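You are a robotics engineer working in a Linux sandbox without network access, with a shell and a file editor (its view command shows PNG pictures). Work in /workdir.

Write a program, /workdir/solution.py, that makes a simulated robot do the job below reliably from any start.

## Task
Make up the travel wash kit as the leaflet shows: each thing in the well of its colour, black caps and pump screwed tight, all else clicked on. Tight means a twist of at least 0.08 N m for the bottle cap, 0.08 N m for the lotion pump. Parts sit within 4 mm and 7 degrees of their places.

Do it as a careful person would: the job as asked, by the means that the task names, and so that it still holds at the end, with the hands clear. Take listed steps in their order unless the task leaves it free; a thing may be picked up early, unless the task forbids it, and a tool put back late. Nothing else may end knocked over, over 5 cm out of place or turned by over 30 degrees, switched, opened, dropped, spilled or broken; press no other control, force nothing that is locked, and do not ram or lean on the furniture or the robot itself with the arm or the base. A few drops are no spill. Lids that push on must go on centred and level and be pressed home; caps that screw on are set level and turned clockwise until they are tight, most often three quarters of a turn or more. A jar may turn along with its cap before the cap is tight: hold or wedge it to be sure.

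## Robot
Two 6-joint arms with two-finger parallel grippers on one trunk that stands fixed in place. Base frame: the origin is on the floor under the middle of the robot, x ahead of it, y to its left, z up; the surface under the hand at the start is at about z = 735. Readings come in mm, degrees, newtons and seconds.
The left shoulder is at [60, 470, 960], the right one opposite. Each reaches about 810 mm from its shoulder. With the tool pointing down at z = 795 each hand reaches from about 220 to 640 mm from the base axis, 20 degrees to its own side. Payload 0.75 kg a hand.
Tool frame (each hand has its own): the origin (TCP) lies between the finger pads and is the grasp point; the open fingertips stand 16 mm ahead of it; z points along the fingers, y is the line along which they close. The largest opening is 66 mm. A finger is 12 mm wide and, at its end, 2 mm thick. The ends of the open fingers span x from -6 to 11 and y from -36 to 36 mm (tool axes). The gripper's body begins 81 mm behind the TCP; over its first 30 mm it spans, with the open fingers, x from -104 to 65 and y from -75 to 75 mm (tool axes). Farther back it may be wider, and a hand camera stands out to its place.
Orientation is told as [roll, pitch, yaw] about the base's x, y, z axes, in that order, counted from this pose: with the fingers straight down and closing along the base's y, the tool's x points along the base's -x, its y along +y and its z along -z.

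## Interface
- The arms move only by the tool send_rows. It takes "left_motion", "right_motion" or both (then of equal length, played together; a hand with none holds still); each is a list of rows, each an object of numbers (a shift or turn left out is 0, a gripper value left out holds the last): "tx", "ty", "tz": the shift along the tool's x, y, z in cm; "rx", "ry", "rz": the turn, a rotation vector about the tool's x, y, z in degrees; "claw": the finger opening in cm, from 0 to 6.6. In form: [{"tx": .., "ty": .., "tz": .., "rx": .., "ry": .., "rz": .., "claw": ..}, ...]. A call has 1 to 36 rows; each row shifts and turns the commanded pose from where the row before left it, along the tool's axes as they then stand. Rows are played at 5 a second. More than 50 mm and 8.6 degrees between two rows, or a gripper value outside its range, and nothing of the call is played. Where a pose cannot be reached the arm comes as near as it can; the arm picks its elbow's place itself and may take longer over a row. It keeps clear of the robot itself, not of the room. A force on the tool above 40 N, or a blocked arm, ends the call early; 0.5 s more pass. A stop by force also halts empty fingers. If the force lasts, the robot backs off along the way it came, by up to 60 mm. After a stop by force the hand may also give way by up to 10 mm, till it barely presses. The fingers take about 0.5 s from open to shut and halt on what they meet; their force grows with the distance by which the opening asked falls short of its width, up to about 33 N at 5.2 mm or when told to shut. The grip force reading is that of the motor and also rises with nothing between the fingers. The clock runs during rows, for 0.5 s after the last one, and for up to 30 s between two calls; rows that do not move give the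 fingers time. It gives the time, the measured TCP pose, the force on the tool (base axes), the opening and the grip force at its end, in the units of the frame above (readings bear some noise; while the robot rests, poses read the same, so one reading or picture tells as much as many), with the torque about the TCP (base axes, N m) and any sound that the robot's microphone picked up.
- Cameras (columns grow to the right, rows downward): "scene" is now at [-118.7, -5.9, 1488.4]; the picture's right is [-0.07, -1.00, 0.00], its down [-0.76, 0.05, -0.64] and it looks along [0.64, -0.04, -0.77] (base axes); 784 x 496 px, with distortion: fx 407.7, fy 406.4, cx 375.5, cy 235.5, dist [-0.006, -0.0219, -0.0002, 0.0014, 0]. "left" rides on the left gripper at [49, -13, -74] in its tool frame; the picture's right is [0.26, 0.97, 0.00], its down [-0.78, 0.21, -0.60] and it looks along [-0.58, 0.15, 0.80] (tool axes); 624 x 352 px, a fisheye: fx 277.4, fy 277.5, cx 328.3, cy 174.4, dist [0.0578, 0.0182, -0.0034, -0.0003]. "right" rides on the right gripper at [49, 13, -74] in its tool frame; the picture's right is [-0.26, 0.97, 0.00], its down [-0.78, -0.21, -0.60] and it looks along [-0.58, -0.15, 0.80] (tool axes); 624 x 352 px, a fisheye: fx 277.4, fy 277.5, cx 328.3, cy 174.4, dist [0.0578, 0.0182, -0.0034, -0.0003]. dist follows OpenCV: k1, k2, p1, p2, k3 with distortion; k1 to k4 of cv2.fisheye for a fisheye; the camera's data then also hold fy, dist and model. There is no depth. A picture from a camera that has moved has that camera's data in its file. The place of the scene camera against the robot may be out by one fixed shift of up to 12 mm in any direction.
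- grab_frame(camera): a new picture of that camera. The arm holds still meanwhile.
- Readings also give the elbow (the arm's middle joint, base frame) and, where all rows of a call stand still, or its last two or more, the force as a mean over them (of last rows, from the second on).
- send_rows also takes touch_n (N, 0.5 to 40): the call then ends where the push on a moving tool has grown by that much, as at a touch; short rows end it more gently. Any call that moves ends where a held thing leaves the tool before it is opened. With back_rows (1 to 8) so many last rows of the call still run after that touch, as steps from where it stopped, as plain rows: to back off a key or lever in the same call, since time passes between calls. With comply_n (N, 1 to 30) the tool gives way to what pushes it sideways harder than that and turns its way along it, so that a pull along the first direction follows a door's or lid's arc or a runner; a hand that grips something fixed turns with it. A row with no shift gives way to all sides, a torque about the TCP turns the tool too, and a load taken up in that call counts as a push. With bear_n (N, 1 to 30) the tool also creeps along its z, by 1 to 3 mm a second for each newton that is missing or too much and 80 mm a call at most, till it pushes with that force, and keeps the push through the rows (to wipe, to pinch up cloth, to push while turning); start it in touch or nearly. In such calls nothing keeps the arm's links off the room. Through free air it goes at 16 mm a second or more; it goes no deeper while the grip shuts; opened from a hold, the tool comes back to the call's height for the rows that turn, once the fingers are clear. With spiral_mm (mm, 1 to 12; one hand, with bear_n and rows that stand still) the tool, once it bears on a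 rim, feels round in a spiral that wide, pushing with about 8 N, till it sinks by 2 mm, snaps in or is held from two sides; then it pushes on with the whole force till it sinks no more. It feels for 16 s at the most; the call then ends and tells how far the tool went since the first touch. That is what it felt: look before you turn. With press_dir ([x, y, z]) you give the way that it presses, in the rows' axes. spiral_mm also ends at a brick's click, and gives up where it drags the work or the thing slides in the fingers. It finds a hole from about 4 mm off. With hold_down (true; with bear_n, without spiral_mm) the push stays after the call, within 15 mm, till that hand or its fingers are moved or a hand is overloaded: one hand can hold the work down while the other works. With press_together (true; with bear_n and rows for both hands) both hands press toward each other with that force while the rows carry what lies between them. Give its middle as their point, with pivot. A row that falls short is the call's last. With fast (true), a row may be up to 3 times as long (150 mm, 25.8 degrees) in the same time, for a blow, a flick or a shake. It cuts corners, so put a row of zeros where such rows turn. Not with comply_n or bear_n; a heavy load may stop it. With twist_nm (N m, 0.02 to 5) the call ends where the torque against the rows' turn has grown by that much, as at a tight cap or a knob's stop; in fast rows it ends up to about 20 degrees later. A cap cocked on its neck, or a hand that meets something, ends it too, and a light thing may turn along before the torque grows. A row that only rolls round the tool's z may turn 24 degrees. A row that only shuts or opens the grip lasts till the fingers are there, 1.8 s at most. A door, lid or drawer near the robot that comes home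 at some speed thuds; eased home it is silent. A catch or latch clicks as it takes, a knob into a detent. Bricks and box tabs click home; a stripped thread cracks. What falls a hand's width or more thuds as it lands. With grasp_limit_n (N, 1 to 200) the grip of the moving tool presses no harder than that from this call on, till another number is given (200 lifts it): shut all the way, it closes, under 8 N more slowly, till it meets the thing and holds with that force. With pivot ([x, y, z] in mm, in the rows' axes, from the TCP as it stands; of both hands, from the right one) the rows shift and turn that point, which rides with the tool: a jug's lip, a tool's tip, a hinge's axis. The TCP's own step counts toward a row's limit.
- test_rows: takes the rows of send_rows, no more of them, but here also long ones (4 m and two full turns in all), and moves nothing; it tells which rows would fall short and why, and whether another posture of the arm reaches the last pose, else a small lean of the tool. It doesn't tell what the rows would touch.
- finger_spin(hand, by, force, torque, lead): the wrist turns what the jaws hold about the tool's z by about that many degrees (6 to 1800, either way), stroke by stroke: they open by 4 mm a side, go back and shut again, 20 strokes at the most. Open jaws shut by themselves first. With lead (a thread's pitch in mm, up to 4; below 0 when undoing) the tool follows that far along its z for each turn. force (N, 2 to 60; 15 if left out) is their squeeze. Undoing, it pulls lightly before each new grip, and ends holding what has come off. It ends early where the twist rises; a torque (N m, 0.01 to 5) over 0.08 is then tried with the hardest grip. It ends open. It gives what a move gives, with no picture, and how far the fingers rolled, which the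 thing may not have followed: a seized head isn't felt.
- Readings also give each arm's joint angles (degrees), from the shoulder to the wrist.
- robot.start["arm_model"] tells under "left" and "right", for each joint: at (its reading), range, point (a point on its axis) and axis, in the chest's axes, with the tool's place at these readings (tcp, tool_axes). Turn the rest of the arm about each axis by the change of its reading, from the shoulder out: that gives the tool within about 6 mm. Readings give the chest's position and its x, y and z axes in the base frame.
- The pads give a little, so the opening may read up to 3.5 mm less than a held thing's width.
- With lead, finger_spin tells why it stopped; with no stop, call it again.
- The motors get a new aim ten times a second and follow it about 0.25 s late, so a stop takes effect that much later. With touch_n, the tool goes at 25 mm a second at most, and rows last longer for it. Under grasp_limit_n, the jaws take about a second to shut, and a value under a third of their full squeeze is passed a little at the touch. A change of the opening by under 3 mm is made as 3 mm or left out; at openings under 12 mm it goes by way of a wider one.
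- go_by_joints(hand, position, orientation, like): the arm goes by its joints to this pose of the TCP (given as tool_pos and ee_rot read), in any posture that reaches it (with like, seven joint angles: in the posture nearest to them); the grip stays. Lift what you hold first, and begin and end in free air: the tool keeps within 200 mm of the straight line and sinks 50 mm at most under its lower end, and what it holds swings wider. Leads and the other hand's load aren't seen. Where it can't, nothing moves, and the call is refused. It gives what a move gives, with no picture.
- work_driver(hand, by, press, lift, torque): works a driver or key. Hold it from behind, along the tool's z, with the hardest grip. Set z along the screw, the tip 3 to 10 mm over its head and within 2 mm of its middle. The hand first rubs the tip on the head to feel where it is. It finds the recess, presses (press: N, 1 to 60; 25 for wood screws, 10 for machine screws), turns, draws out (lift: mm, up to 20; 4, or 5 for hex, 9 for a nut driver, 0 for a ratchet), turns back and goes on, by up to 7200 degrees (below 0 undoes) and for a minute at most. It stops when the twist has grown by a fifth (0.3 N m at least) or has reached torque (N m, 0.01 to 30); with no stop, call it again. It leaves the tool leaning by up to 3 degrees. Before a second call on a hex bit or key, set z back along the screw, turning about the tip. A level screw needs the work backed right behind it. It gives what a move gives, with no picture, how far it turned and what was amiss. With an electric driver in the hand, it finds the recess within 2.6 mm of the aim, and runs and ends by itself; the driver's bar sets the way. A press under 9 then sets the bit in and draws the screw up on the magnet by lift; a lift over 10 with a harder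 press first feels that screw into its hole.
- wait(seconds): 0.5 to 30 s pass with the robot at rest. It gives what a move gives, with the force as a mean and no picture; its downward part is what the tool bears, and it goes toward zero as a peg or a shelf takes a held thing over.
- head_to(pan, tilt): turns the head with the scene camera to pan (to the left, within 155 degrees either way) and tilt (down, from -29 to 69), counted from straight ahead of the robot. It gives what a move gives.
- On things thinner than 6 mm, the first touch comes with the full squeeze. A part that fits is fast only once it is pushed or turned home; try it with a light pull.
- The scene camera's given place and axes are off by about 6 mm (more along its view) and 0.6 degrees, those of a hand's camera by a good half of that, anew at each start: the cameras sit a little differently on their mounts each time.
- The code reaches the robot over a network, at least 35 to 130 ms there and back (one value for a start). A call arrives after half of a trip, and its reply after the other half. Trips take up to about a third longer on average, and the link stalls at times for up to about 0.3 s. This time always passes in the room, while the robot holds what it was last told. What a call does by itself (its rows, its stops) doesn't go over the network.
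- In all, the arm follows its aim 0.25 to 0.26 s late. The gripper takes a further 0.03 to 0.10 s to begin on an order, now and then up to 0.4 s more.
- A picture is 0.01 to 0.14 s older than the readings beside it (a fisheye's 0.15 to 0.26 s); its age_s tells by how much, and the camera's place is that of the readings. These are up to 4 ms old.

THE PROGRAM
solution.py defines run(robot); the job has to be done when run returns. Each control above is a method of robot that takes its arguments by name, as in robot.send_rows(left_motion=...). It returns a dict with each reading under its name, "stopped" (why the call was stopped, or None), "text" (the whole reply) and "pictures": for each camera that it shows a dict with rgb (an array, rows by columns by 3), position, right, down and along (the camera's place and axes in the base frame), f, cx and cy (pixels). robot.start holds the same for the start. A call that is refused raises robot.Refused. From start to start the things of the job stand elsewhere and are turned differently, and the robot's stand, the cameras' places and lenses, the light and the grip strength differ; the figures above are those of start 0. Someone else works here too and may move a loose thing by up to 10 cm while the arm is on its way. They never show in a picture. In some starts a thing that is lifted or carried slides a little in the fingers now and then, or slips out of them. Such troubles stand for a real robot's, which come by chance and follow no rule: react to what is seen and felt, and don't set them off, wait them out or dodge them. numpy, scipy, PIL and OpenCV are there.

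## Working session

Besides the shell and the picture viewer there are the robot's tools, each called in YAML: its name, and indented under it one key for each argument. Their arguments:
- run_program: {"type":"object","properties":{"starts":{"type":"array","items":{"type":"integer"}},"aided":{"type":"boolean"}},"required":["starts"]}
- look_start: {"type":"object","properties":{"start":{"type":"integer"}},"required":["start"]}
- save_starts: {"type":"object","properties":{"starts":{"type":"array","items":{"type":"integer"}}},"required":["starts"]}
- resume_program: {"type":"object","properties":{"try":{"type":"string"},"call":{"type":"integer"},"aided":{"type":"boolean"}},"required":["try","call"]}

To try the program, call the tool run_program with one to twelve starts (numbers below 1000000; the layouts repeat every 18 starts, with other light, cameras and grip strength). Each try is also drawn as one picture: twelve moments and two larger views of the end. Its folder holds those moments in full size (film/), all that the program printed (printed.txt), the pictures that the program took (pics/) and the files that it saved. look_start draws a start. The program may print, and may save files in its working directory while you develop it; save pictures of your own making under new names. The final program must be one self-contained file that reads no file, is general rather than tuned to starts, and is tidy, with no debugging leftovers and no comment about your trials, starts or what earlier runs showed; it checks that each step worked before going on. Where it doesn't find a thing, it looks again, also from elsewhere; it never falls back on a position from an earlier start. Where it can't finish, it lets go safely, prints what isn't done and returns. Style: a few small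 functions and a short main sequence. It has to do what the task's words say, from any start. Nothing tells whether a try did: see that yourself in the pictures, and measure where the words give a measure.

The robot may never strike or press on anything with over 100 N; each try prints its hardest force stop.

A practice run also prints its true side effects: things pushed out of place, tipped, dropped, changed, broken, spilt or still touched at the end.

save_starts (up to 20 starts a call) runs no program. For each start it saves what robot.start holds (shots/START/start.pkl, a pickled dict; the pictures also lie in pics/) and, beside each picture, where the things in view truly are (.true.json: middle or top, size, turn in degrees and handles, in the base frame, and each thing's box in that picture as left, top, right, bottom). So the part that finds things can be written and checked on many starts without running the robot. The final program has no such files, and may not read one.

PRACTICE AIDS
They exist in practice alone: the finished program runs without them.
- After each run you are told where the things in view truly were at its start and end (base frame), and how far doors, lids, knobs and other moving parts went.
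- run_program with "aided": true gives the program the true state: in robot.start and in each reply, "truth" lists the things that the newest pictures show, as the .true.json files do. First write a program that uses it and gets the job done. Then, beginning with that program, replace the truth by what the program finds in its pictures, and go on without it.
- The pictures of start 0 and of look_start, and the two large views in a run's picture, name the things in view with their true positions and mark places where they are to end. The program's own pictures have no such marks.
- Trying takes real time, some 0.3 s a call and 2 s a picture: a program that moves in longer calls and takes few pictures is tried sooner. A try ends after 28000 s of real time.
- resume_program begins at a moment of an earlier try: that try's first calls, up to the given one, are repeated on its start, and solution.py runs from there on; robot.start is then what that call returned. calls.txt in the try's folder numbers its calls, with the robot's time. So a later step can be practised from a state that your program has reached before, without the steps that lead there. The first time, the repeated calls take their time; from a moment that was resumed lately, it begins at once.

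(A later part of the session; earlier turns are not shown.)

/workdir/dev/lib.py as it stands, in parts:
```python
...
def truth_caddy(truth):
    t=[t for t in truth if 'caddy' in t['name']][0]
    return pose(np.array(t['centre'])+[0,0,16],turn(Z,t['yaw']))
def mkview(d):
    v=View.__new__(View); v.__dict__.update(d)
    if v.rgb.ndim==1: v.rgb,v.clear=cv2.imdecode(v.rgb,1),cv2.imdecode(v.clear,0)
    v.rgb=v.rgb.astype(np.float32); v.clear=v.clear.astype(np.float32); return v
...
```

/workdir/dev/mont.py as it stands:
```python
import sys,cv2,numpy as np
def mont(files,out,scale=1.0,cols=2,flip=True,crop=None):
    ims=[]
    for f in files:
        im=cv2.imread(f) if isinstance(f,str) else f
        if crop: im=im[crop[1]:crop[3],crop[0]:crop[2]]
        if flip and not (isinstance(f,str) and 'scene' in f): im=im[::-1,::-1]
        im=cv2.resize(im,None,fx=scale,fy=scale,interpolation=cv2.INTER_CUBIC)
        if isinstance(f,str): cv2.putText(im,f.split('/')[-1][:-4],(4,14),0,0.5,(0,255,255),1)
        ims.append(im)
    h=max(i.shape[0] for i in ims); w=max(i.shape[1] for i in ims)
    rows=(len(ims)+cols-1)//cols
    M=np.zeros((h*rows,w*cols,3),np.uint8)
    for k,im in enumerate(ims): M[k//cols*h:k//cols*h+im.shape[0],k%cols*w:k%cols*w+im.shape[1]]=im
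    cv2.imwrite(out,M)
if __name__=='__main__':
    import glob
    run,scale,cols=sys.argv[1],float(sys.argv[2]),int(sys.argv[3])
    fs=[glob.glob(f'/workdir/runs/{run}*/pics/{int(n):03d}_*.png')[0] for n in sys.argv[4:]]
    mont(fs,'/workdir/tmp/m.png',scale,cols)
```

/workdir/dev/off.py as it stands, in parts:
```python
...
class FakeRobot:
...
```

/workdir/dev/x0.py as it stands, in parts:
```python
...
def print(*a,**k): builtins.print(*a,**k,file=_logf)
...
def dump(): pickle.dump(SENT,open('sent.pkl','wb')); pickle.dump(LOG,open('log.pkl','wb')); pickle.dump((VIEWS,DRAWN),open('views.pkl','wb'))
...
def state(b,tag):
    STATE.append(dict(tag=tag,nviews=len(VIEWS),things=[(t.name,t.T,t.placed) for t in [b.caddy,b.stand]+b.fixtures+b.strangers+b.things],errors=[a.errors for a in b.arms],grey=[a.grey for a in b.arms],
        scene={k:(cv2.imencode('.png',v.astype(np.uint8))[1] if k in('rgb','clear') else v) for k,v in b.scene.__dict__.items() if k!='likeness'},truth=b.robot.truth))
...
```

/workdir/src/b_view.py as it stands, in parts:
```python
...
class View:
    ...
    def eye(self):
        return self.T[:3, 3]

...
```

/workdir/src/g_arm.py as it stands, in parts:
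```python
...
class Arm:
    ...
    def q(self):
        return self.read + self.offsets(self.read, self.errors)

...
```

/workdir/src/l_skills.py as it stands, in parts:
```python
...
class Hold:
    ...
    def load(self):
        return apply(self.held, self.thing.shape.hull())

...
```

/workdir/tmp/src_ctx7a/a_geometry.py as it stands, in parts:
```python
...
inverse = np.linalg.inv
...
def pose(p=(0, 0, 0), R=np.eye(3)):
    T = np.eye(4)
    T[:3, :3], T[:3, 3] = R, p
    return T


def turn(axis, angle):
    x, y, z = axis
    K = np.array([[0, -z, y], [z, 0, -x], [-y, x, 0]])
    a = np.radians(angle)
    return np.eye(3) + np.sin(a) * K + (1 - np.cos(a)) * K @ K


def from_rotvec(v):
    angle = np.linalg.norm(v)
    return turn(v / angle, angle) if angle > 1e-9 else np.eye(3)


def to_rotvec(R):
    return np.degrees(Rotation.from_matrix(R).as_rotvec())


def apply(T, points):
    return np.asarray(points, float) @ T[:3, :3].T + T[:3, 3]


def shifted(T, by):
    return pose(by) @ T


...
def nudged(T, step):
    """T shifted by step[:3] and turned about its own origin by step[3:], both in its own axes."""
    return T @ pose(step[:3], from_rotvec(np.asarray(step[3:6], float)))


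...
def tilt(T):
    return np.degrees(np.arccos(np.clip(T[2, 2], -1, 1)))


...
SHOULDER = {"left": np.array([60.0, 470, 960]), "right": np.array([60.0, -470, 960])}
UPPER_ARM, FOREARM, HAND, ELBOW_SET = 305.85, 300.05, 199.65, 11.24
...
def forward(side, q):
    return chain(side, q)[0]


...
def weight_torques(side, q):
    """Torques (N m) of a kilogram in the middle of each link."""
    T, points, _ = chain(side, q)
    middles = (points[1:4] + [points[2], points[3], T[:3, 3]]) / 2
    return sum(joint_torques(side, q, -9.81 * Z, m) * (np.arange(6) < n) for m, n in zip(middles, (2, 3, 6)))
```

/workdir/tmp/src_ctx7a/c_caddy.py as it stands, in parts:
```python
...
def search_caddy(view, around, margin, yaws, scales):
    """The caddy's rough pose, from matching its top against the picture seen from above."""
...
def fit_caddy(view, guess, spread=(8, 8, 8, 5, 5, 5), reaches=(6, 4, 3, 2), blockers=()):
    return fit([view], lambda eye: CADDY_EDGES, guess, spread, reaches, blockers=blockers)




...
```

```bash
cd /workdir && cat > dev/m1.py <<'E'
import sys,pickle; sys.path.insert(0,'/workdir/dev')
from lib import *
out={}
for S in (53,58,59):
    run=f'/workdir/runs/027_start{S}'; P=pickle.load(open(run+'/state.pkl','rb')); V,_=pickle.load(open(run+'/views.pkl','rb'))
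    st=P['states'][0]; C=st['things'][0][1]; L=[]
    for k,d in enumerate(V):
        v=mkview(d)
        G=search_caddy(v,C,50,(-6,-3,0,3,6),(.92,.96,1,1.04,1.08)) if k<12 else C
        T,share,n=fit_caddy(v,G,reaches=(8,6,4,3,2)); T,share,n=fit_caddy(v,T,reaches=(3,2))
        L.append(dict(side=v.side,read=v.read,seen=inverse(v.T)@T,share=share,n=n))
        if k>=12 and S==53: print(v.side[0],v.read.round(),'lean',round(180-tilt(v.tool)),(T-C)[:3,3].round(1),to_rotvec(T[:3,:3]@C[:3,:3].T).round(1),round(share,2),n)
    out[S]=dict(L=L,C=C,errors=st['errors'],start={k:v for k,v in P['start'].items()})
pickle.dump(out,open('/workdir/tmp/cal27.pkl','wb'))
E
python3 dev/m1.py
```

```text
l [-47.  25.  93.  17.  45.   3.] lean 20 [ 1.4  1.1 -0.5] [ 0.2 -0.1  0.3] 1.0 236
l [-53.  51.  41.   2.  96. -39.] lean 10 [-0.4 -0.5 -0.2] [-0.  -0.3  0. ] 1.0 266
l [-71.  37.  83.  59.  69. -50.] lean 53 [2.2 1.9 0.3] [ 0.1 -1.4  0.2] 0.8 164
l [ -48.   18.  117.   48.  -22. -126.] lean 59 [3.  0.1 0.9] [ 0.1 -0.4  0.4] 1.0 386
l [ -53.   41.   56.  -10.   53. -167.] lean 29 [ 0.9 -0.4  0. ] [ 0.2 -0.5  0. ] 1.0 264
l [ -70.   54.   45.   37.   61. -163.] lean 38 [ 1.4  0.4 -0.3] [ 0.2 -0.3  0.1] 1.0 470
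l [ -30.   55.   42.  -46.   63. -115.] lean 49 [ 1.3 -2.4  2.4] [-0.1 -0.1  0. ] 1.0 441
l [ -38.   31.   95.  -74.   10. -151.] lean 52 [ 2.9 -1.4  2.3] [ 0.1 -0.3  0.1] 1.0 393
l [ -63.   26.   99.  -88.  -36. -129.] lean 62 [1.9 0.1 0.6] [ 0.2 -0.4  0.2] 1.0 347
l [-57.  26. 114. -35. -35. -87.] lean 69 [ 2.5 -0.5  0.8] [ 0.2 -0.5  0.3] 1.0 380
l [ -26.   31.   96.  -84.   54. -101.] lean 67 [ 3.8 -2.   3.5] [-0.1 -0.5  0.4] 1.0 339
l [-26.  51.  57. -67.  82.   1.] lean 68 [ 0.9 -2.2  4.3] [-0.4 -0.2  0.1] 1.0 336
l [-50.  20. 113. -58.  16.  78.] lean 41 [ 0.4 -0.4  0.1] [0.2 0.1 0. ] 0.98 435
l [-33.  35.  82. -39.  56.  88.] lean 35 [ 0.6 -0.7  1.5] [ 0.  -0.1 -0. ] 1.0 417
l [-45.  37.  63.  -8.  44. 138.] lean 35 [1.2 0.  0. ] [ 0.3 -0.1  0.1] 1.0 352
l [-28.  60.  29. -29.  79. 117.] lean 32 [ 1.6 -1.4  2.3] [ 0.   0.  -0.1] 0.99 402
l [-60.  52.  45.  40.  55.  90.] lean 44 [ 1.7  1.3 -0.4] [ 0.3 -0.5  0.3] 1.0 330
l [-77.  52.  58.  64.  85. 117.] lean 63 [2.1 2.2 0.3] [ 0.4 -0.4  0.3] 1.0 454
l [-53.  23. 105.  87.  12. 135.] lean 52 [4.  0.1 1.5] [ 0.2 -0.6  0.5] 1.0 410
l [-29.  32.  94.  87. -51. 112.] lean 70 [ 4.8 -1.   2.8] [ 0.1 -0.5  0.6] 1.0 426
l [-43.  20. 112.  19. -16. 129.] lean 60 [2.7 0.9 0.7] [ 0.4 -0.3  0.3] 1.0 389
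l [-65.  24. 106. -87. -43. 173.] lean 62 [ 2.2  0.1 -0.3] [ 0.2 -0.2  0.2] 1.0 345
r [ 52.  29.  80. -16.  64.  -8.] lean 17 [-0.2 -0.9  0.5] [-0.1  0.1 -0.1] 1.0 437
r [ 48.  27.  99. -64.  16. -69.] lean 49 [ 2.2 -0.7  1.2] [-0.2 -0.2 -0.3] 1.0 373
r [ 31.  22. 113. -70. -28. -77.] lean 61 [ 2.  -0.3  1.6] [-0.2 -0.2 -0.3] 1.0 370
r [  44.   20.  102.   -8.   16. -121.] lean 44 [ 1.7 -0.9  0.8] [-0.2 -0.2 -0.3] 1.0 391
r [  44.   45.   52.   13.   57. -169.] lean 30 [0.9 0.4 0.7] [-0.4  0.1  0. ] 1.0 301
r [  60.   51.   46.  -28.   58. -154.] lean 38 [ 1.1 -0.5  0.5] [-0.5 -0.4 -0.2] 1.0 314
r [  71.   57.   50.  -75.   79. -126.] lean 72 [ 2.  -1.5  0.4] [-0.3 -0.3 -0.2] 1.0 376
r [  60.   24.  103.  -86.   41. -130.] lean 60 [ 2.  -0.5  0.4] [-0.2 -0.4 -0.3] 1.0 392
r [ 52.  58.  28. -16. 107. -69.] lean 19 [ 0.5 -0.5 -0.3] [-0.1  0.1 -0. ] 1.0 351
r [ 38.  21. 107.  67.  34. -35.] lean 47 [-0.1  1.   1.4] [ 0.   0.1 -0.2] 0.99 376
r [23. 55. 55. 71. 87. -4.] lean 71 [0.4 2.3 2.5] [ 0.3 -0.1 -0.2] 1.0 340
r [  46.   17.  118.   78.  -17. -118.] lean 51 [ 0.9 -0.9  0.3] [-0.2  0.  -0.1] 0.97 224
r [  24.   49.   58.   55.   56. -159.] lean 52 [1.3 1.3 1.9] [ 0.2 -0.  -0. ] 0.97 227
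r [ 66.  36.  86.  90. -44.  42.] lean 68 [ 1.6 -0.2  0.1] [-0.2 -0.3 -0.2] 1.0 352
r [ 43.  21. 114.  23. -16. 116.] lean 61 [1.4 0.1 0.9] [-0.2 -0.3 -0.3] 1.0 385
r [ 37.  28.  88.  45.  24. 166.] lean 50 [1.1 0.5 1.6] [-0.1 -0.1 -0.1] 1.0 308
r [ 25.  31.  95.  86.  46. 131.] lean 63 [1.9 1.  2.8] [ 0.1 -0.2 -0.2] 1.0 316
r [ 40.  55.  35.  20.  81. 124.] lean 23 [0.3 1.7 0.7] [ 0.  -0.4 -0. ] 1.0 392
r [ 46.  49.  52.   0.  46. 126.] lean 35 [ 0.3  0.6 -0.4] [-0.2 -0.4 -0.1] 1.0 346
r [ 63.  59.  33. -34.  66. 137.] lean 42 [ 1.5 -0.2 -0.2] [-0.2 -0.2 -0. ] 1.0 313
r [ 56.  24.  95. -35.  29. 159.] lean 41 [ 1.6 -0.3  0.3] [-0.1 -0.3 -0.2] 1.0 414
r [ 40.  27. 104. -80. -26. 134.] lean 59 [0.9 0.5 0.7] [-0.  -0.1 -0.2] 1.0 314
```

```bash
cd /workdir && cat > dev/m2.py <<'E'
import sys,pickle; sys.path.insert(0,'/workdir/dev')
from off import *
D=pickle.load(open('/workdir/tmp/cal27.pkl','rb'))
def feats(side,q,kinds):
    w=weight_torques(side,q); F=[]; I=np.eye(6); r=np.radians(q)
    for k in kinds:
        if k=='off': F+=[I[j]*s for j,s in enumerate((2,1,1,4,3,4))]
        if k=='sag': F+=[I[1]*(w[1]-8)*.1,I[2]*(w[2]-4)*.1,I[4]*w[4]]
        if k=='sag3': F+=[I[3]*w[3]]
        if k=='scale': F+=[I[j]*r[j] for j in range(6)]
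        if k=='sign': F+=[I[j]*np.tanh(w[j]/.1) for j in (3,4)]
        if k=='h1': F+=[I[j]*f(r[j]) for j in range(6) for f in (np.sin,np.cos)]
        if k=='h2': F+=[I[j]*f(2*r[j]) for j in range(6) for f in (np.sin,np.cos)]
        if k=='sag5': F+=[I[5]*forward(side,q)[2,1]]
    return np.array(F)
def solve(S,kinds,use=None,verbose=True):
    d=D[S]; arms=[Arm(FakeRobot(d['start']),s) for s in ('left','right')]; C=d['C']
    L=[dict(l,k=k,F=feats(l['side'],l['read']+d['errors'][l['side']=='right'][:6],kinds)) for k,l in enumerate(d['L']) if l['share']>.9 and l['n']>220]
    nf=len(L[0]['F']); n=nf+6+3*('base' in kinds)+('zoom' in kinds)
    def res(x,LL):
        T=nudged(C,np.r_[x[-3:-1],0,0,0,x[-1]]); o=[]
        for l in LL:
            k=l['side']=='right'; e=x[k*n:k*n+n]
            cam=forward(l['side'],l['read']+e[:nf]@l['F'])@pose(3*e[nf:nf+3])@nudged(arms[k].nominal_mount,np.r_[0,0,0,.4*e[nf+3:nf+6]])
            if 'base' in kinds: cam=shifted(cam,2*e[nf+6:nf+9])
            seen=l['seen'] if 'zoom' not in kinds else pose(l['seen'][:3,3]*(1+.01*e[-1]),l['seen'][:3,:3])
            m=inverse(T)@cam@seen; o.append(np.r_[m[:3,3],to_rotvec(m[:3,:3])])
        return np.array(o)
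    U=[l for l in L if use is None or use(l)]
    x=least_squares(lambda x:np.r_[x[:-3],x[-3:]/30,(res(x,U)/[.4,.4,.4,.12,.12,.12]).ravel()],np.zeros(2*n+3),loss='soft_l1',f_scale=3,max_nfev=12).x
    r=res(x,L)
    if verbose: print(S,kinds,'rms',np.sqrt((r**2).mean(0)),'max',abs(r[:,:3]).max().round(1)); print('    ',x[6:n]); print('    ',x[n+6:2*n],flush=True)
    return x,r,L
if __name__=='__main__':
    for kinds in sys.argv[2:]:
        for S in map(int,sys.argv[1].split(',')): solve(S,kinds.split(','))
E
python3 dev/m2.py 53,58 off,sag off,sag,sag3 off,sag,sag3,sag5,sign off,sag,sag3,scale off,sag,sag3,base,zoom
```

```text
53 ['off', 'sag'] rms [0.45 0.37 0.53 0.24 0.24 0.12] max 1.5
     [ 0.2  -0.3  -0.02  1.61  0.06 -2.96 -1.1  -0.76 -0.73]
     [ 0.08  0.32 -0.05 -0.67  0.79  0.16 -0.37  0.07 -0.1 ]
58 ['off', 'sag'] rms [0.3  0.25 0.36 0.15 0.11 0.07] max 1.0
     [ 0.05 -0.01 -0.02 -0.67  0.66  0.54 -0.68  0.35  0.22]
     [ 0.06  0.47  0.01 -1.03 -0.79  0.34 -0.41  0.26  0.34]
53 ['off', 'sag', 'sag3'] rms [0.45 0.41 0.52 0.2  0.24 0.12] max 1.5
     [ 0.18 -0.06  0.1   0.3   1.58  0.06 -2.74 -1.04 -0.76 -0.73]
     [ 0.08  0.34  0.04  0.28 -0.69  0.77  0.39 -0.33  0.1  -0.08]
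58 ['off', 'sag', 'sag3'] rms [0.3  0.26 0.36 0.15 0.12 0.07] max 1.0
     [ 0.04  0.05  0.01  0.11 -0.68  0.66  0.62 -0.66  0.35  0.22]
     [ 0.05  0.48  0.03  0.04 -1.03 -0.79  0.37 -0.4   0.27  0.34]
53 ['off', 'sag', 'sag3', 'sag5', 'sign'] rms [0.44 0.4  0.53 0.2  0.24 0.12] max 1.4
     [ 0.19 -0.26  0.03  0.27  0.06  0.02  0.04  1.56  0.06 -2.72 -1.04 -0.76 -0.73]
     [ 0.09  0.26 -0.    0.25  0.02  0.01  0.02 -0.7   0.77  0.39 -0.34  0.1  -0.08]
58 ['off', 'sag', 'sag3', 'sag5', 'sign'] rms [0.29 0.25 0.36 0.14 0.11 0.07] max 1.0
     [ 0.06 -0.15 -0.08  0.06 -0.02  0.03  0.05 -0.68  0.66  0.62 -0.67  0.35  0.23]
     [ 0.05  0.38 -0.08  0.02  0.02  0.01  0.05 -1.04 -0.79  0.37 -0.41  0.26  0.34]
53 ['off', 'sag', 'sag3', 'scale'] rms [0.43 0.36 0.53 0.19 0.25 0.11] max 1.5
     [-0.33 -0.28  0.02  0.28 -0.2  -0.06 -0.29 -0.03 -0.12  0.    1.64  0.06 -3.   -1.01 -0.77 -0.74]
     [-0.03 -0.39 -0.    0.25  0.05 -0.18 -0.25 -0.05 -0.09  0.   -0.71  0.76  0.45 -0.35  0.11 -0.07]
58 ['off', 'sag', 'sag3', 'scale'] rms [0.29 0.22 0.35 0.15 0.12 0.07] max 1.0
     [-0.44  0.43  0.01  0.09  0.02  0.26 -0.   -0.02 -0.01  0.01 -0.69  0.66  0.66 -0.65  0.34  0.22]
     [-0.09  0.18  0.02  0.03 -0.11 -0.1  -0.16 -0.   -0.04 -0.01 -1.   -0.78  0.23 -0.39  0.27  0.34]
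53 ['off', 'sag', 'sag3', 'base', 'zoom'] rms [0.4  0.41 0.56 0.23 0.14 0.07] max 1.2
     [ 0.08 -0.6   0.11  0.21  1.69  0.05 -2.79 -1.05 -0.86 -0.81  0.07  1.32  0.16  0.36]
     [-0.01  0.05  0.06  0.22 -0.69  0.78  0.46 -0.38  0.17 -0.03 -0.07 -1.32  0.04  0.04]
58 ['off', 'sag', 'sag3', 'base', 'zoom'] rms [0.28 0.23 0.37 0.15 0.09 0.06] max 1.1
     [ 0.01 -0.05  0.02  0.08 -0.68  0.65  0.64 -0.65  0.32  0.2   0.02  0.47  0.    0.04]
     [ 0.06  0.28  0.01  0.01 -0.92 -0.77  0.22 -0.4   0.29  0.36 -0.02 -0.47 -0.05  0.33]
```

```bash
cd /workdir && cat > dev/m3.py <<'E'
import sys; sys.path.insert(0,'/workdir/dev')
from m2 import *
for S in (53,58,59):
    x,r,L=solve(S,['off']); d=D[S]
    print('caddy',nudged(d['C'],np.r_[x[-3:-1],0,0,0,x[-1]])[:3,3],'online',d['C'][:3,3],'truth',truth_caddy(d['start']['truth'])[:3,3],d['start']['chest position'],d['start']['chest axes'])
    print(' offs',x[:6]*[2,1,1,4,3,4],x[12:18]*[2,1,1,4,3,4]); print(' onl ',d['errors'][0],d['errors'][1])
    for s in ('left','right'):
        m=np.array([l['side']==s for l in L]); print('  mean',r[m].mean(0),'sd',r[m].std(0))
        # residual in the camera's frame
        rc=np.array([np.r_[l['seen'][:3,:3]@e[:3],l['seen'][:3,:3]@e[3:]] for l,e in zip(L,r)]); print('  cam ',rc[m].mean(0),'sd',rc[m].std(0))
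E
python3 dev/m3.py
```

```text
53 ['off'] rms [0.46 0.37 0.55 0.25 0.23 0.13] max 1.6
     [ 1.61  0.06 -2.93 -1.11 -0.75 -0.72]
     [-0.68  0.79  0.21 -0.37  0.07 -0.11]
caddy [496.32 -10.26 767.  ] online [496.15 -10.51 767.  ] truth [495. -17. 767.] [0.1, 0.1, 959.9] [[1.0, 0.0004, 0.0], [-0.0004, 1.0, 0.0], [0.0, 0.0, 1.0]]
 offs [ 1.3   0.09 -0.42 -1.37  2.55 -3.21] [ 1.06  0.18 -0.37 -0.2  -2.   -0.75]
 onl  [ 1.43 -0.12 -0.45 -1.57  2.68 -2.95  0.01  0.03  0.15  4.99  0.6  -7.   -0.33 -0.39 -0.35] [ 0.96 -0.14 -0.19 -0.06 -1.95 -0.95  0.03 -0.    0.06 -1.57  1.67  2.06 -0.12  0.16  0.06]
  mean [0.19 0.01 0.08 0.22 0.25 0.11] sd [0.47 0.46 0.66 0.22 0.08 0.07]
  cam  [ 0.    0.01 -0.01  0.01 -0.03  0.02] sd [0.65 0.56 0.42 0.29 0.28 0.14]
  mean [-0.17 -0.    0.04  0.11 -0.15 -0.11] sd [0.37 0.27 0.4  0.14 0.12 0.06]
  cam  [-0.   -0.01  0.    0.   -0.01 -0.  ] sd [0.48 0.32 0.27 0.16 0.23 0.08]
58 ['off'] rms [0.3  0.27 0.36 0.15 0.12 0.08] max 0.9
     [-0.67  0.66  0.56 -0.68  0.35  0.22]
     [-1.04 -0.79  0.35 -0.41  0.27  0.34]
caddy [504.43   1.76 767.  ] online [503.74   1.26 767.  ] truth [499.   2. 767.] [0.0, -0.1, 959.9] [[1.0, 0.0004, 0.0], [-0.0004, 1.0, 0.0], [0.0, 0.0, 1.0]]
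 offs [ 0.28 -0.03 -0.13 -0.87 -1.39  1.  ] [ 0.34  0.09  0.1  -1.07 -1.93  2.2 ]
 onl  [ 0.24 -0.21 -0.08 -0.92 -1.35  0.99  0.01  0.02  0.04 -1.67  2.23  2.7  -0.22  0.06  0.05] [ 0.34 -0.19  0.24 -1.03 -1.83  2.13  0.03  0.01  0.07 -2.39 -2.35  1.98 -0.21  0.11  0.16]
  mean [0.07 0.   0.02 0.09 0.11 0.05] sd [0.23 0.2  0.45 0.12 0.05 0.07]
  cam  [-0.01  0.    0.    0.01 -0.02  0.01] sd [0.27 0.31 0.35 0.14 0.13 0.07]
  mean [-0.07  0.    0.01 -0.01 -0.03 -0.05] sd [0.34 0.32 0.23 0.16 0.1  0.06]
  cam  [ 0.   -0.   -0.    0.   -0.01  0.01] sd [0.34 0.28 0.29 0.12 0.15 0.06]
59 ['off'] rms [0.18 0.21 0.32 0.14 0.08 0.05] max 1.0
     [-0.24 -0.38 -0.34  0.03  0.25  0.19]
     [-0.94  1.02 -0.16 -0.11  0.1  -0.11]
caddy [500.11  43.89 767.  ] online [499.39  44.1  767.  ] truth [502.  42. 767.] [-0.1, 0.1, 960.0] [[1.0, 0.0, 0.0], [0.0, 1.0, 0.0], [0.0, 0.0, 1.0]]
 offs [-0.17  0.3  -0.47  1.08  1.34 -1.77] [ 0.21 -0.    0.12 -0.1  -0.24 -0.31]
 onl  [-0.22  0.09 -0.37  1.08  1.43 -1.78  0.01 -0.01  0.07 -0.2  -1.06  0.   -0.01  0.09  0.08] [ 0.36  0.01 -0.04 -0.25 -0.05 -0.06  0.   -0.01 -0.03 -2.21  2.95  0.04 -0.09  0.05 -0.04]
  mean [-0.04 -0.    0.04  0.01  0.02 -0.03] sd [0.18 0.22 0.39 0.17 0.07 0.05]
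  cam  [-0.   -0.   -0.   -0.   -0.01  0.  ] sd [0.25 0.24 0.34 0.1  0.14 0.09]
  mean [ 0.04 -0.   -0.01 -0.03  0.05  0.03] sd [0.17 0.2  0.23 0.08 0.08 0.04]
  cam  [-0.   -0.   -0.    0.   -0.02  0.  ] sd [0.16 0.19 0.25 0.1  0.07 0.07]
```

```bash
cd /workdir && cat > dev/m4.py <<'E'
import sys,pickle; sys.path.insert(0,'/workdir/dev')
from off import *
D=pickle.load(open('/workdir/tmp/cal27.pkl','rb'))
def Rv(axis,a):
    return Rotation.from_rotvec(np.radians(a)[:,None]*axis).as_matrix()
SP=dict(off=[2,1,1,4,3,4],mp=[3]*3,mr=[.4]*3,bs=[2]*3,br=[.5]*2,ln=[2]*2,ax=[.5]*6,zoom=[1],sag=[.1,.1,.3,.3],ws=[2]*3,h1=[.3]*12,sc=[.3]*6,lat=[2])
def cams(side,q,W,p,M):
    g=lambda k:p.get(k,np.zeros(len(SP[k])))
    r=np.radians(q); q=q+g('off'); q[:,1:5]+=(W-[0,8,4,0,0,0])[:,1:5]*g('sag'); q+=np.sin(r)*g('h1')[:6]+np.cos(r)*g('h1')[6:]+r*g('sc')
    ax=g('ax')
    waist=from_rotvec(np.r_[g('br'),0])@Rv(Z,q[:,0])@turn(X,ax[0])
    el=SHOULDER[side]+g('bs')+(waist@Rv(Y,q[:,1]+ELBOW_SET))[:,:,2]*(UPPER_ARM+g('ln')[0])+waist[:,:,1]*g('lat')
    fo=waist@Rv(Y,q[:,1])@from_rotvec(np.r_[ax[1],0,ax[2]])@Rv(Y,q[:,2])@turn(X,ax[3])@Rv(Z,q[:,3])
    wr=el+fo[:,:,2]*(FOREARM+g('ln')[1])+fo[:,:,0]*g('ws')[0]+fo[:,:,1]*g('ws')[1]
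    R1=fo@turn(X,ax[4])@Rv(Y,q[:,4]); R=R1@turn(X,ax[5])@Rv(Z,q[:,5])
    T=np.tile(np.eye(4),(len(q),1,1)); T[:,:3,:3]=R; T[:,:3,3]=wr+R[:,:,2]*HAND+R1[:,:,0]*g('ws')[2]
    return T@pose(g('mp'))@nudged(M,np.r_[0,0,0,g('mr')])
def solve(S,kinds,use=None,cz=0,verbose=True,sp={}):
    d=D[S]; arms=[Arm(FakeRobot(d['start']),s) for s in ('left','right')]; C=d['C']; kinds=['off','mp','mr']+kinds; A=[]
    for a in arms:
        L=[(k,l) for k,l in enumerate(d['L']) if l['share']>.9 and l['n']>220 and l['side']==a.side]
        A.append((np.array([l['read'] for k,l in L]),np.array([weight_torques(a.side,l['read']) for k,l in L]),np.array([l['seen'] for k,l in L]),np.array([use is None or k in use for k,l in L])))
    spread=np.concatenate([sp.get(k,SP[k]) for k in kinds]); n=len(spread); cuts=np.cumsum([len(SP[k]) for k in kinds])[:-1]
    par=lambda x,k:dict(zip(kinds,np.split(x[k*n:k*n+n]*spread,cuts)))
    cad=lambda x:nudged(C,x[-6:]*[30,30,cz*2,cz*.2,cz*.2,30])
    def res(x):
        m=np.concatenate([inverse(cad(x))@cams(a.side,q,W,par(x,k),a.nominal_mount)@seen for k,(a,(q,W,seen,u)) in enumerate(zip(arms,A))])
        return np.c_[m[:,:3,3],to_rotvec(m[:,:3,:3])]
    U=np.concatenate([a[3] for a in A])
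    x=least_squares(lambda x:np.r_[x,(res(x)[U]/[.3,.3,.3,.1,.1,.1]).ravel()],np.zeros(2*n+6),loss='soft_l1',f_scale=3).x
    r=res(x)
    if verbose:
        print(S,kinds[3:],'rms',np.sqrt((r**2).mean(0)),'max',abs(r[:,:3]).max().round(1),'caddy',cad(x)[:3,3]-truth_caddy(d['start']['truth'])[:3,3])
        if verbose>1:
            for k in (0,1): print('     ',*[f'{a}{v}' for a,v in par(x,k).items()])
    return x,r
if __name__=='__main__':
    for kinds in sys.argv[3:]:
        for S in map(int,sys.argv[2].split(',')): solve(S,[k for k in kinds.split(',') if k in SP],cz='cz' in kinds,verbose=int(sys.argv[1]))
E
python3 dev/m4.py 1 53,58 - cz bs br ln ax zoom ws lat h1 sc sag br,bs br,ln br,ax
```

```text
53 [] rms [0.42 0.36 0.51 0.27 0.24 0.13] max 1.5 caddy [1.47 6.76 0.  ]
58 [] rms [0.29 0.26 0.34 0.16 0.12 0.08] max 0.9 caddy [ 5.48 -0.25  0.  ]
53 [] rms [0.28 0.36 0.31 0.13 0.08 0.06] max 1.4 caddy [4.6  7.31 5.2 ]
58 [] rms [0.3  0.28 0.28 0.15 0.08 0.06] max 0.9 caddy [6.23 0.32 1.6 ]
53 ['bs'] rms [0.36 0.41 0.54 0.28 0.13 0.07] max 1.5 caddy [-0.04  6.45  0.  ]
58 ['bs'] rms [0.28 0.26 0.36 0.16 0.09 0.06] max 1.0 caddy [ 4.89 -0.31  0.  ]
53 ['br'] rms [0.27 0.37 0.29 0.12 0.08 0.06] max 1.4 caddy [1.97 6.94 0.  ]
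58 ['br'] rms [0.26 0.27 0.24 0.13 0.08 0.06] max 0.8 caddy [ 5.58 -0.02  0.  ]
53 ['ln'] rms [0.43 0.39 0.54 0.27 0.15 0.07] max 1.5 caddy [-1.67  7.27  0.  ]
58 ['ln'] rms [0.28 0.22 0.36 0.16 0.09 0.06] max 1.0 caddy [ 4.05 -1.56  0.  ]
53 ['ax'] rms [0.31 0.35 0.76 0.22 0.15 0.09] max 2.2 caddy [2.21 6.71 0.  ]
58 ['ax'] rms [0.28 0.22 0.39 0.15 0.1  0.07] max 1.1 caddy [ 5.68 -0.23  0.  ]
53 ['zoom'] rms [0.42 0.36 0.51 0.27 0.24 0.13] max 1.5 caddy [1.47 6.76 0.  ]
58 ['zoom'] rms [0.29 0.26 0.34 0.16 0.12 0.08] max 0.9 caddy [ 5.48 -0.25  0.  ]
53 ['ws'] rms [0.4  0.37 0.57 0.25 0.22 0.12] max 1.5 caddy [1.34 6.61 0.  ]
58 ['ws'] rms [0.29 0.25 0.36 0.15 0.11 0.07] max 0.8 caddy [ 5.39 -0.39  0.  ]
53 ['lat'] rms [0.41 0.34 0.62 0.25 0.17 0.08] max 1.7 caddy [2.23 6.72 0.  ]
58 ['lat'] rms [0.3  0.23 0.37 0.15 0.1  0.07] max 1.0 caddy [ 5.74 -0.22  0.  ]
53 ['h1'] rms [0.43 0.3  0.45 0.22 0.24 0.11] max 1.5 caddy [0.58 6.59 0.  ]
58 ['h1'] rms [0.27 0.2  0.34 0.15 0.12 0.07] max 1.0 caddy [ 5.14 -0.4   0.  ]
53 ['sc'] rms [0.4  0.33 0.48 0.23 0.25 0.11] max 1.4 caddy [0.7  6.53 0.  ]
58 ['sc'] rms [0.28 0.21 0.35 0.15 0.12 0.07] max 1.0 caddy [ 5.15 -0.42  0.  ]
53 ['sag'] rms [0.41 0.4  0.48 0.21 0.25 0.12] max 1.4 caddy [0.61 6.88 0.  ]
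58 ['sag'] rms [0.3  0.25 0.35 0.15 0.12 0.07] max 1.0 caddy [ 5.16 -0.3   0.  ]
53 ['br', 'bs'] rms [0.25 0.34 0.29 0.12 0.08 0.05] max 1.2 caddy [1.56 6.7  0.  ]
58 ['br', 'bs'] rms [0.25 0.24 0.25 0.13 0.08 0.06] max 0.8 caddy [ 5.29 -0.11  0.  ]
53 ['br', 'ln'] rms [0.26 0.3  0.28 0.12 0.08 0.05] max 1.0 caddy [0.67 8.31 0.  ]
58 ['br', 'ln'] rms [0.24 0.21 0.25 0.13 0.08 0.06] max 0.6 caddy [ 4.59 -0.95  0.  ]
53 ['br', 'ax'] rms [0.27 0.32 0.28 0.12 0.08 0.07] max 1.1 caddy [2.09 6.93 0.  ]
58 ['br', 'ax'] rms [0.26 0.22 0.23 0.13 0.08 0.07] max 0.7 caddy [ 5.61 -0.02  0.  ]
```

```bash
cd /workdir && sed -i "s/\[:3,3\]-truth_caddy(d\['start'\]\['truth'\])\[:3,3\])/[:3,3]-truth_caddy(d['start']['truth'])[:3,3],to_rotvec(cad(x)[:3,:3]@truth_caddy(d['start']['truth'])[:3,:3].T))/" dev/m4.py; python3 dev/m4.py 2 53,58,59 cz br cz,sag cz,br,bs,ln,sag,h1,ws,ax,lat 2>&1 | cut -c1-400
```

```text
53 [] rms [0.28 0.36 0.31 0.13 0.08 0.06] max 1.4 caddy [4.6  7.31 5.2 ] [ 0.07 -0.73  1.38]
      off[ 1.5  -0.49 -0.32 -1.19  2.54 -2.93] mp[ 4.51  0.48 -8.05] mr[-0.43 -0.27 -0.27]
      off[ 0.93 -0.33 -0.42 -0.38 -2.   -0.98] mp[-2.23  1.93  1.61] mr[-0.15  0.03 -0.04]
58 [] rms [0.3  0.28 0.28 0.15 0.08 0.06] max 0.9 caddy [6.23 0.32 1.6 ] [ 0.1  -0.2   0.13]
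      off[ 0.35 -0.23 -0.04 -0.8  -1.38  1.11] mp[-2.04  2.09  1.73] mr[-0.27  0.15  0.1 ]
      off[ 0.32 -0.07  0.08 -1.09 -1.94  2.19] mp[-3.21 -2.4   1.44] mr[-0.16  0.1   0.13]
59 [] rms [0.17 0.19 0.27 0.14 0.07 0.05] max 0.9 caddy [-2.08  2.37 -0.05] [0.09 0.03 0.63]
      off[-0.15  0.29 -0.42  1.1   1.36 -1.73] mp[-0.65 -1.09 -1.25] mr[0.01 0.1  0.07]
      off[ 0.23  0.02  0.08 -0.06 -0.25 -0.25] mp[-2.84  3.1  -0.41] mr[-0.04  0.05 -0.04]
53 ['br'] rms [0.27 0.37 0.29 0.12 0.08 0.06] max 1.4 caddy [1.97 6.94 0.  ] [0.   0.   1.33]
      off[ 1.5  -0.61 -0.3  -1.16  2.54 -2.86] mp[ 4.46  0.52 -7.9 ] mr[-0.43 -0.26 -0.26] br[-0.06  0.88]
      off[ 0.95 -0.4  -0.35 -0.34 -1.99 -0.9 ] mp[-2.17  2.02  1.44] mr[-0.15  0.03 -0.03] br[-0.11  0.62]
58 ['br'] rms [0.26 0.27 0.24 0.13 0.08 0.06] max 0.8 caddy [ 5.58 -0.02  0.  ] [0.   0.   0.07]
      off[ 0.38 -0.38 -0.04 -0.75 -1.39  1.21] mp[-2.13  2.16  2.06] mr[-0.27  0.17  0.11] br[-0.05  0.44]
      off[ 0.34  0.15  0.06 -1.05 -1.94  2.28] mp[-3.12 -2.33  1.08] mr[-0.16  0.12  0.14] br[-0.01 -0.06]
59 ['br'] rms [0.18 0.18 0.26 0.13 0.07 0.05] max 0.8 caddy [-2.08  2.02  0.  ] [0.  0.  0.6]
      off[-0.15  0.05 -0.4   1.11  1.34 -1.7 ] mp[-0.73 -1.09 -0.84] mr[0.01 0.11 0.08] br[0.06 0.2 ]
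      off[ 0.25  0.17  0.08 -0.03 -0.24 -0.19] mp[-2.76  3.16 -0.73] mr[-0.04  0.05 -0.03] br[-0.02 -0.21]
53 ['sag'] rms [0.29 0.37 0.3  0.12 0.08 0.06] max 1.5 caddy [3.97 7.67 5.36] [ 0.09 -0.7   1.4 ]
      off[ 1.49 -0.64 -0.18 -1.2   2.55 -2.95] mp[ 4.55  0.49 -8.06] mr[-0.42 -0.28 -0.27] sag[0.02 0.   0.1  0.03]
      off[ 0.99 -0.35 -0.41 -0.37 -2.   -0.94] mp[-2.2   1.95  1.51] mr[-0.15  0.03 -0.04] sag[-0.    0.05  0.02 -0.05]
58 ['sag'] rms [0.3  0.27 0.28 0.14 0.08 0.06] max 0.9 caddy [5.78 0.74 1.79] [ 0.12 -0.18  0.15]
      off[ 0.35 -0.33  0.06 -0.8  -1.36  1.11] mp[-1.99  2.09  1.6 ] mr[-0.26  0.15  0.1 ] sag[ 0.01  0.03  0.09 -0.02]
      off[ 0.37 -0.08  0.07 -1.07 -1.95  2.22] mp[-3.18 -2.37  1.34] mr[-0.17  0.11  0.14] sag[-0.    0.03 -0.04 -0.  ]
59 ['sag'] rms [0.17 0.2  0.24 0.14 0.07 0.05] max 0.8 caddy [-1.83  2.52 -0.33] [0.1  0.03 0.64]
      off[-0.13  0.3  -0.42  1.1   1.35 -1.72] mp[-0.68 -1.07 -0.95] mr[0.02 0.1  0.08] sag[-0.01  0.01  0.09  0.03]
      off[ 0.23  0.14 -0.02 -0.07 -0.26 -0.26] mp[-2.84  3.1  -0.48] mr[-0.04  0.04 -0.04] sag[-0.01  0.04 -0.06 -0.01]
53 ['br', 'bs', 'ln', 'sag', 'h1', 'ws', 'ax', 'lat'] rms [0.19 0.24 0.21 0.11 0.07 0.05] max 0.8 caddy [1.68 6.2  0.14] [-0.06 -0.12  1.28]
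      off[ 0.92 -0.33 -0.37 -1.27  2.59 -2.92] mp[ 4.49  0.46 -7.79] mr[-0.4  -0.26 -0.26] br[-0.21  0.61] bs[0.11 0.34 0.5 ] ln[-1.54  0.73] sag[0.   0.07 0.09 0.08] h1[-0.21  0.14 -0.03 -0.02 -0.06  0.01  0.09 -0.13 -0.07 -0.07 -0.05  0.  ] ws[-0.01  0.05 -0.31] ax[ 0.16 -0.16  0.12 -0.01  0.   -0.02] lat[1.76]
      off[ 0.91 -0.13 -0.26 -0.33 -1.9  -0.82] mp[-2.17  2.03  1.5 ] mr[-0.16  0.04 -0.03] br[-0.01  0.26] bs[-0.11 -0.34 -0.64] ln[-0.25  0.13] sag[-0.01  0.06  0.11 -0.01] h1[ 0.01 -0.04  0.05 -0.04 -0.06  0.02 -0.09 -0.15  0.04  0.11 -0.12 -0.02] ws[ 0.05 -0.31 -0.05] ax[-0.1  -0.04  0.04 -0.1   0.02 -0.06] lat[0.26]
58 ['br', 'bs', 'ln', 'sag', 'h1', 'ws', 'ax', 'lat'] rms [0.2  0.16 0.22 0.12 0.07 0.06] max 0.6 caddy [ 4.26 -1.94  0.26] [-0.05 -0.03 -0.01]
      off[-0.07 -0.21 -0.11 -0.87 -1.4   1.17] mp[-2.1   2.13  2.03] mr[-0.27  0.16  0.11] br[-0.1   0.42] bs[ 0.02 -0.63  0.41] ln[-1.04  0.19] sag[-0.    0.04 -0.02 -0.01] h1[-0.01  0.07 -0.02 -0.03  0.05  0.02  0.06 -0.18 -0.11  0.08  0.02 -0.01] ws[ 0.03  0.02 -0.14] ax[ 0.09 -0.13  0.08 -0.12  0.    0.  ] lat[0.84]
      off[ 0.36 -0.09  0.32 -0.97 -1.91  2.32] mp[-2.93 -2.31  0.24] mr[-0.17  0.12  0.15] br[-0.12 -0.07] bs[-0.01  0.63 -0.67] ln[-1.4  -0.45] sag[ 0.01  0.02 -0.   -0.02] h1[-0.02 -0.02 -0.01 -0.    0.   -0.02 -0.09 -0.14  0.02  0.06 -0.04 -0.01] ws[-0.05 -0.08  0.03] ax[-0.16  0.01  0.03 -0.05  0.01 -0.02] lat[-0.62]
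59 ['br', 'bs', 'ln', 'sag', 'h1', 'ws', 'ax', 'lat'] rms [0.14 0.17 0.19 0.12 0.07 0.05] max 0.4 caddy [-2.04  2.93  0.36] [0.01 0.01 0.67]
      off[-0.2  -0.04 -0.24  1.07  1.3  -1.65] mp[-0.55 -1.05 -1.55] mr[-0.01  0.11  0.09] br[0.15 0.33] bs[ 0.   -0.89 -0.46] ln[-0.34 -0.3 ] sag[-0.03  0.   -0.06 -0.07] h1[-0.05  0.01 -0.07 -0.01  0.03  0.    0.02 -0.16  0.04 -0.    0.05  0.01] ws[0.03 0.16 0.17] ax[ 0.08 -0.07  0.08 -0.01 -0.02  0.03] lat[0.61]
      off[ 0.25  0.19  0.21 -0.08 -0.24 -0.25] mp[-2.75  3.13 -0.68] mr[-0.03  0.04 -0.04] br[ 0.09 -0.23] bs[-0.01  0.89  0.1 ] ln[0.41 0.3 ] sag[-0.    0.06  0.08 -0.03] h1[-0.04 -0.06 -0.04  0.03 -0.04 -0.03  0.    0.02  0.07  0.   -0.   -0.03] ws[-0.1  -0.1   0.13] ax[ 0.05 -0.04  0.07  0.08 -0.04  0.03] lat[0.4]
```

```bash
cd /workdir && python3 - <<'E'
s=open('dev/m4.py').read()
s=s.replace("    U=np.concatenate([a[3] for a in A])\n","""    U=np.concatenate([a[3] for a in A])
    import re; tips=np.array([list(map(float,m.split())) for m in re.findall(r'fingers \\S+ \\[(.*)\\]',open(f'/workdir/runs/027_start{S}/log.txt').read())]).reshape(2,6,3).mean(1)
    tipres=lambda x:np.concatenate([apply(pose(par(x,k)['mp'])@nudged(arms[k].nominal_mount,np.r_[0,0,0,par(x,k)['mr']]),tips[k])-[4,0,12] for k in (0,1)])
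""").replace("np.r_[x,(res(x)[U]","np.r_[x,tw*(tipres(x)-2*[-.57,0,-.78]),(res(x)[U]").replace("sp={}):","sp={},tw=0):").replace("        if verbose>1:","        print('    tips',tipres(x))\n        if verbose>1:")
open('dev/m4.py','w').write(s)
E
cat > dev/m5.py <<'E'
import sys; sys.path.insert(0,'/workdir/dev')
from m4 import *
rng=np.random.default_rng(0)
for S in (53,58,59):
    solve(S,['br'])
    for name,use in (('six',set(range(12))),*[(f'six+{n}',set(range(12))|set(rng.choice(range(12,34),n,False))|set(rng.choice(range(34,56),n,False))) for n in (3,3)],*[(f'wide{n}',set(rng.choice(range(12,34),n,False))|set(rng.choice(range(34,56),n,False))) for n in (6,6,8,8)]):
        x,r=solve(S,['br'],use,verbose=0,tw=6); print('  ',name,np.sqrt((r**2).mean(0)),abs(r[:,:3]).max().round(1))
E
python3 dev/m5.py
```

```text
53 ['br'] rms [0.27 0.37 0.29 0.12 0.08 0.06] max 1.4 caddy [1.97 6.94 0.  ] [0.   0.   1.33]
    tips [-0.67  0.18 -0.98 -0.6   0.13 -0.66]
   six [0.76 0.42 0.5  0.13 0.14 0.09] 2.5
   six+3 [0.5  0.36 0.37 0.12 0.1  0.07] 1.4
   six+3 [0.52 0.44 0.44 0.13 0.12 0.07] 1.6
   wide6 [0.42 0.43 0.41 0.14 0.1  0.09] 1.6
   wide6 [0.43 0.51 0.39 0.14 0.1  0.06] 1.6
   wide8 [0.29 0.43 0.33 0.13 0.09 0.07] 1.6
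   wide8 [0.29 0.43 0.34 0.13 0.09 0.06] 1.3
58 ['br'] rms [0.26 0.27 0.24 0.13 0.08 0.06] max 0.8 caddy [ 5.58 -0.02  0.  ] [0.   0.   0.07]
    tips [-0.52  0.11 -0.69 -0.72  0.04 -0.86]
   six [0.53 0.38 0.34 0.15 0.13 0.11] 1.2
   six+3 [0.41 0.28 0.26 0.14 0.09 0.06] 1.0
   six+3 [0.38 0.26 0.3  0.14 0.08 0.07] 1.1
   wide6 [0.38 0.32 0.3  0.14 0.11 0.08] 1.3
   wide6 [0.33 0.35 0.27 0.15 0.11 0.07] 1.1
   wide8 [0.31 0.33 0.26 0.13 0.09 0.07] 1.1
   wide8 [0.32 0.35 0.32 0.14 0.08 0.07] 1.2
59 ['br'] rms [0.18 0.18 0.26 0.13 0.07 0.05] max 0.8 caddy [-2.08  2.02  0.  ] [0.  0.  0.6]
    tips [-0.57 -0.03 -0.81 -0.49  0.25 -0.73]
   six [0.53 0.48 0.36 0.15 0.11 0.08] 1.4
   six+3 [0.28 0.24 0.26 0.15 0.09 0.06] 1.0
   six+3 [0.27 0.31 0.25 0.16 0.08 0.06] 0.8
   wide6 [0.24 0.24 0.28 0.14 0.09 0.05] 0.8
   wide6 [0.21 0.28 0.34 0.13 0.09 0.06] 0.9
   wide8 [0.21 0.2  0.28 0.13 0.08 0.06] 0.8
   wide8 [0.22 0.21 0.27 0.14 0.08 0.07] 0.7
```

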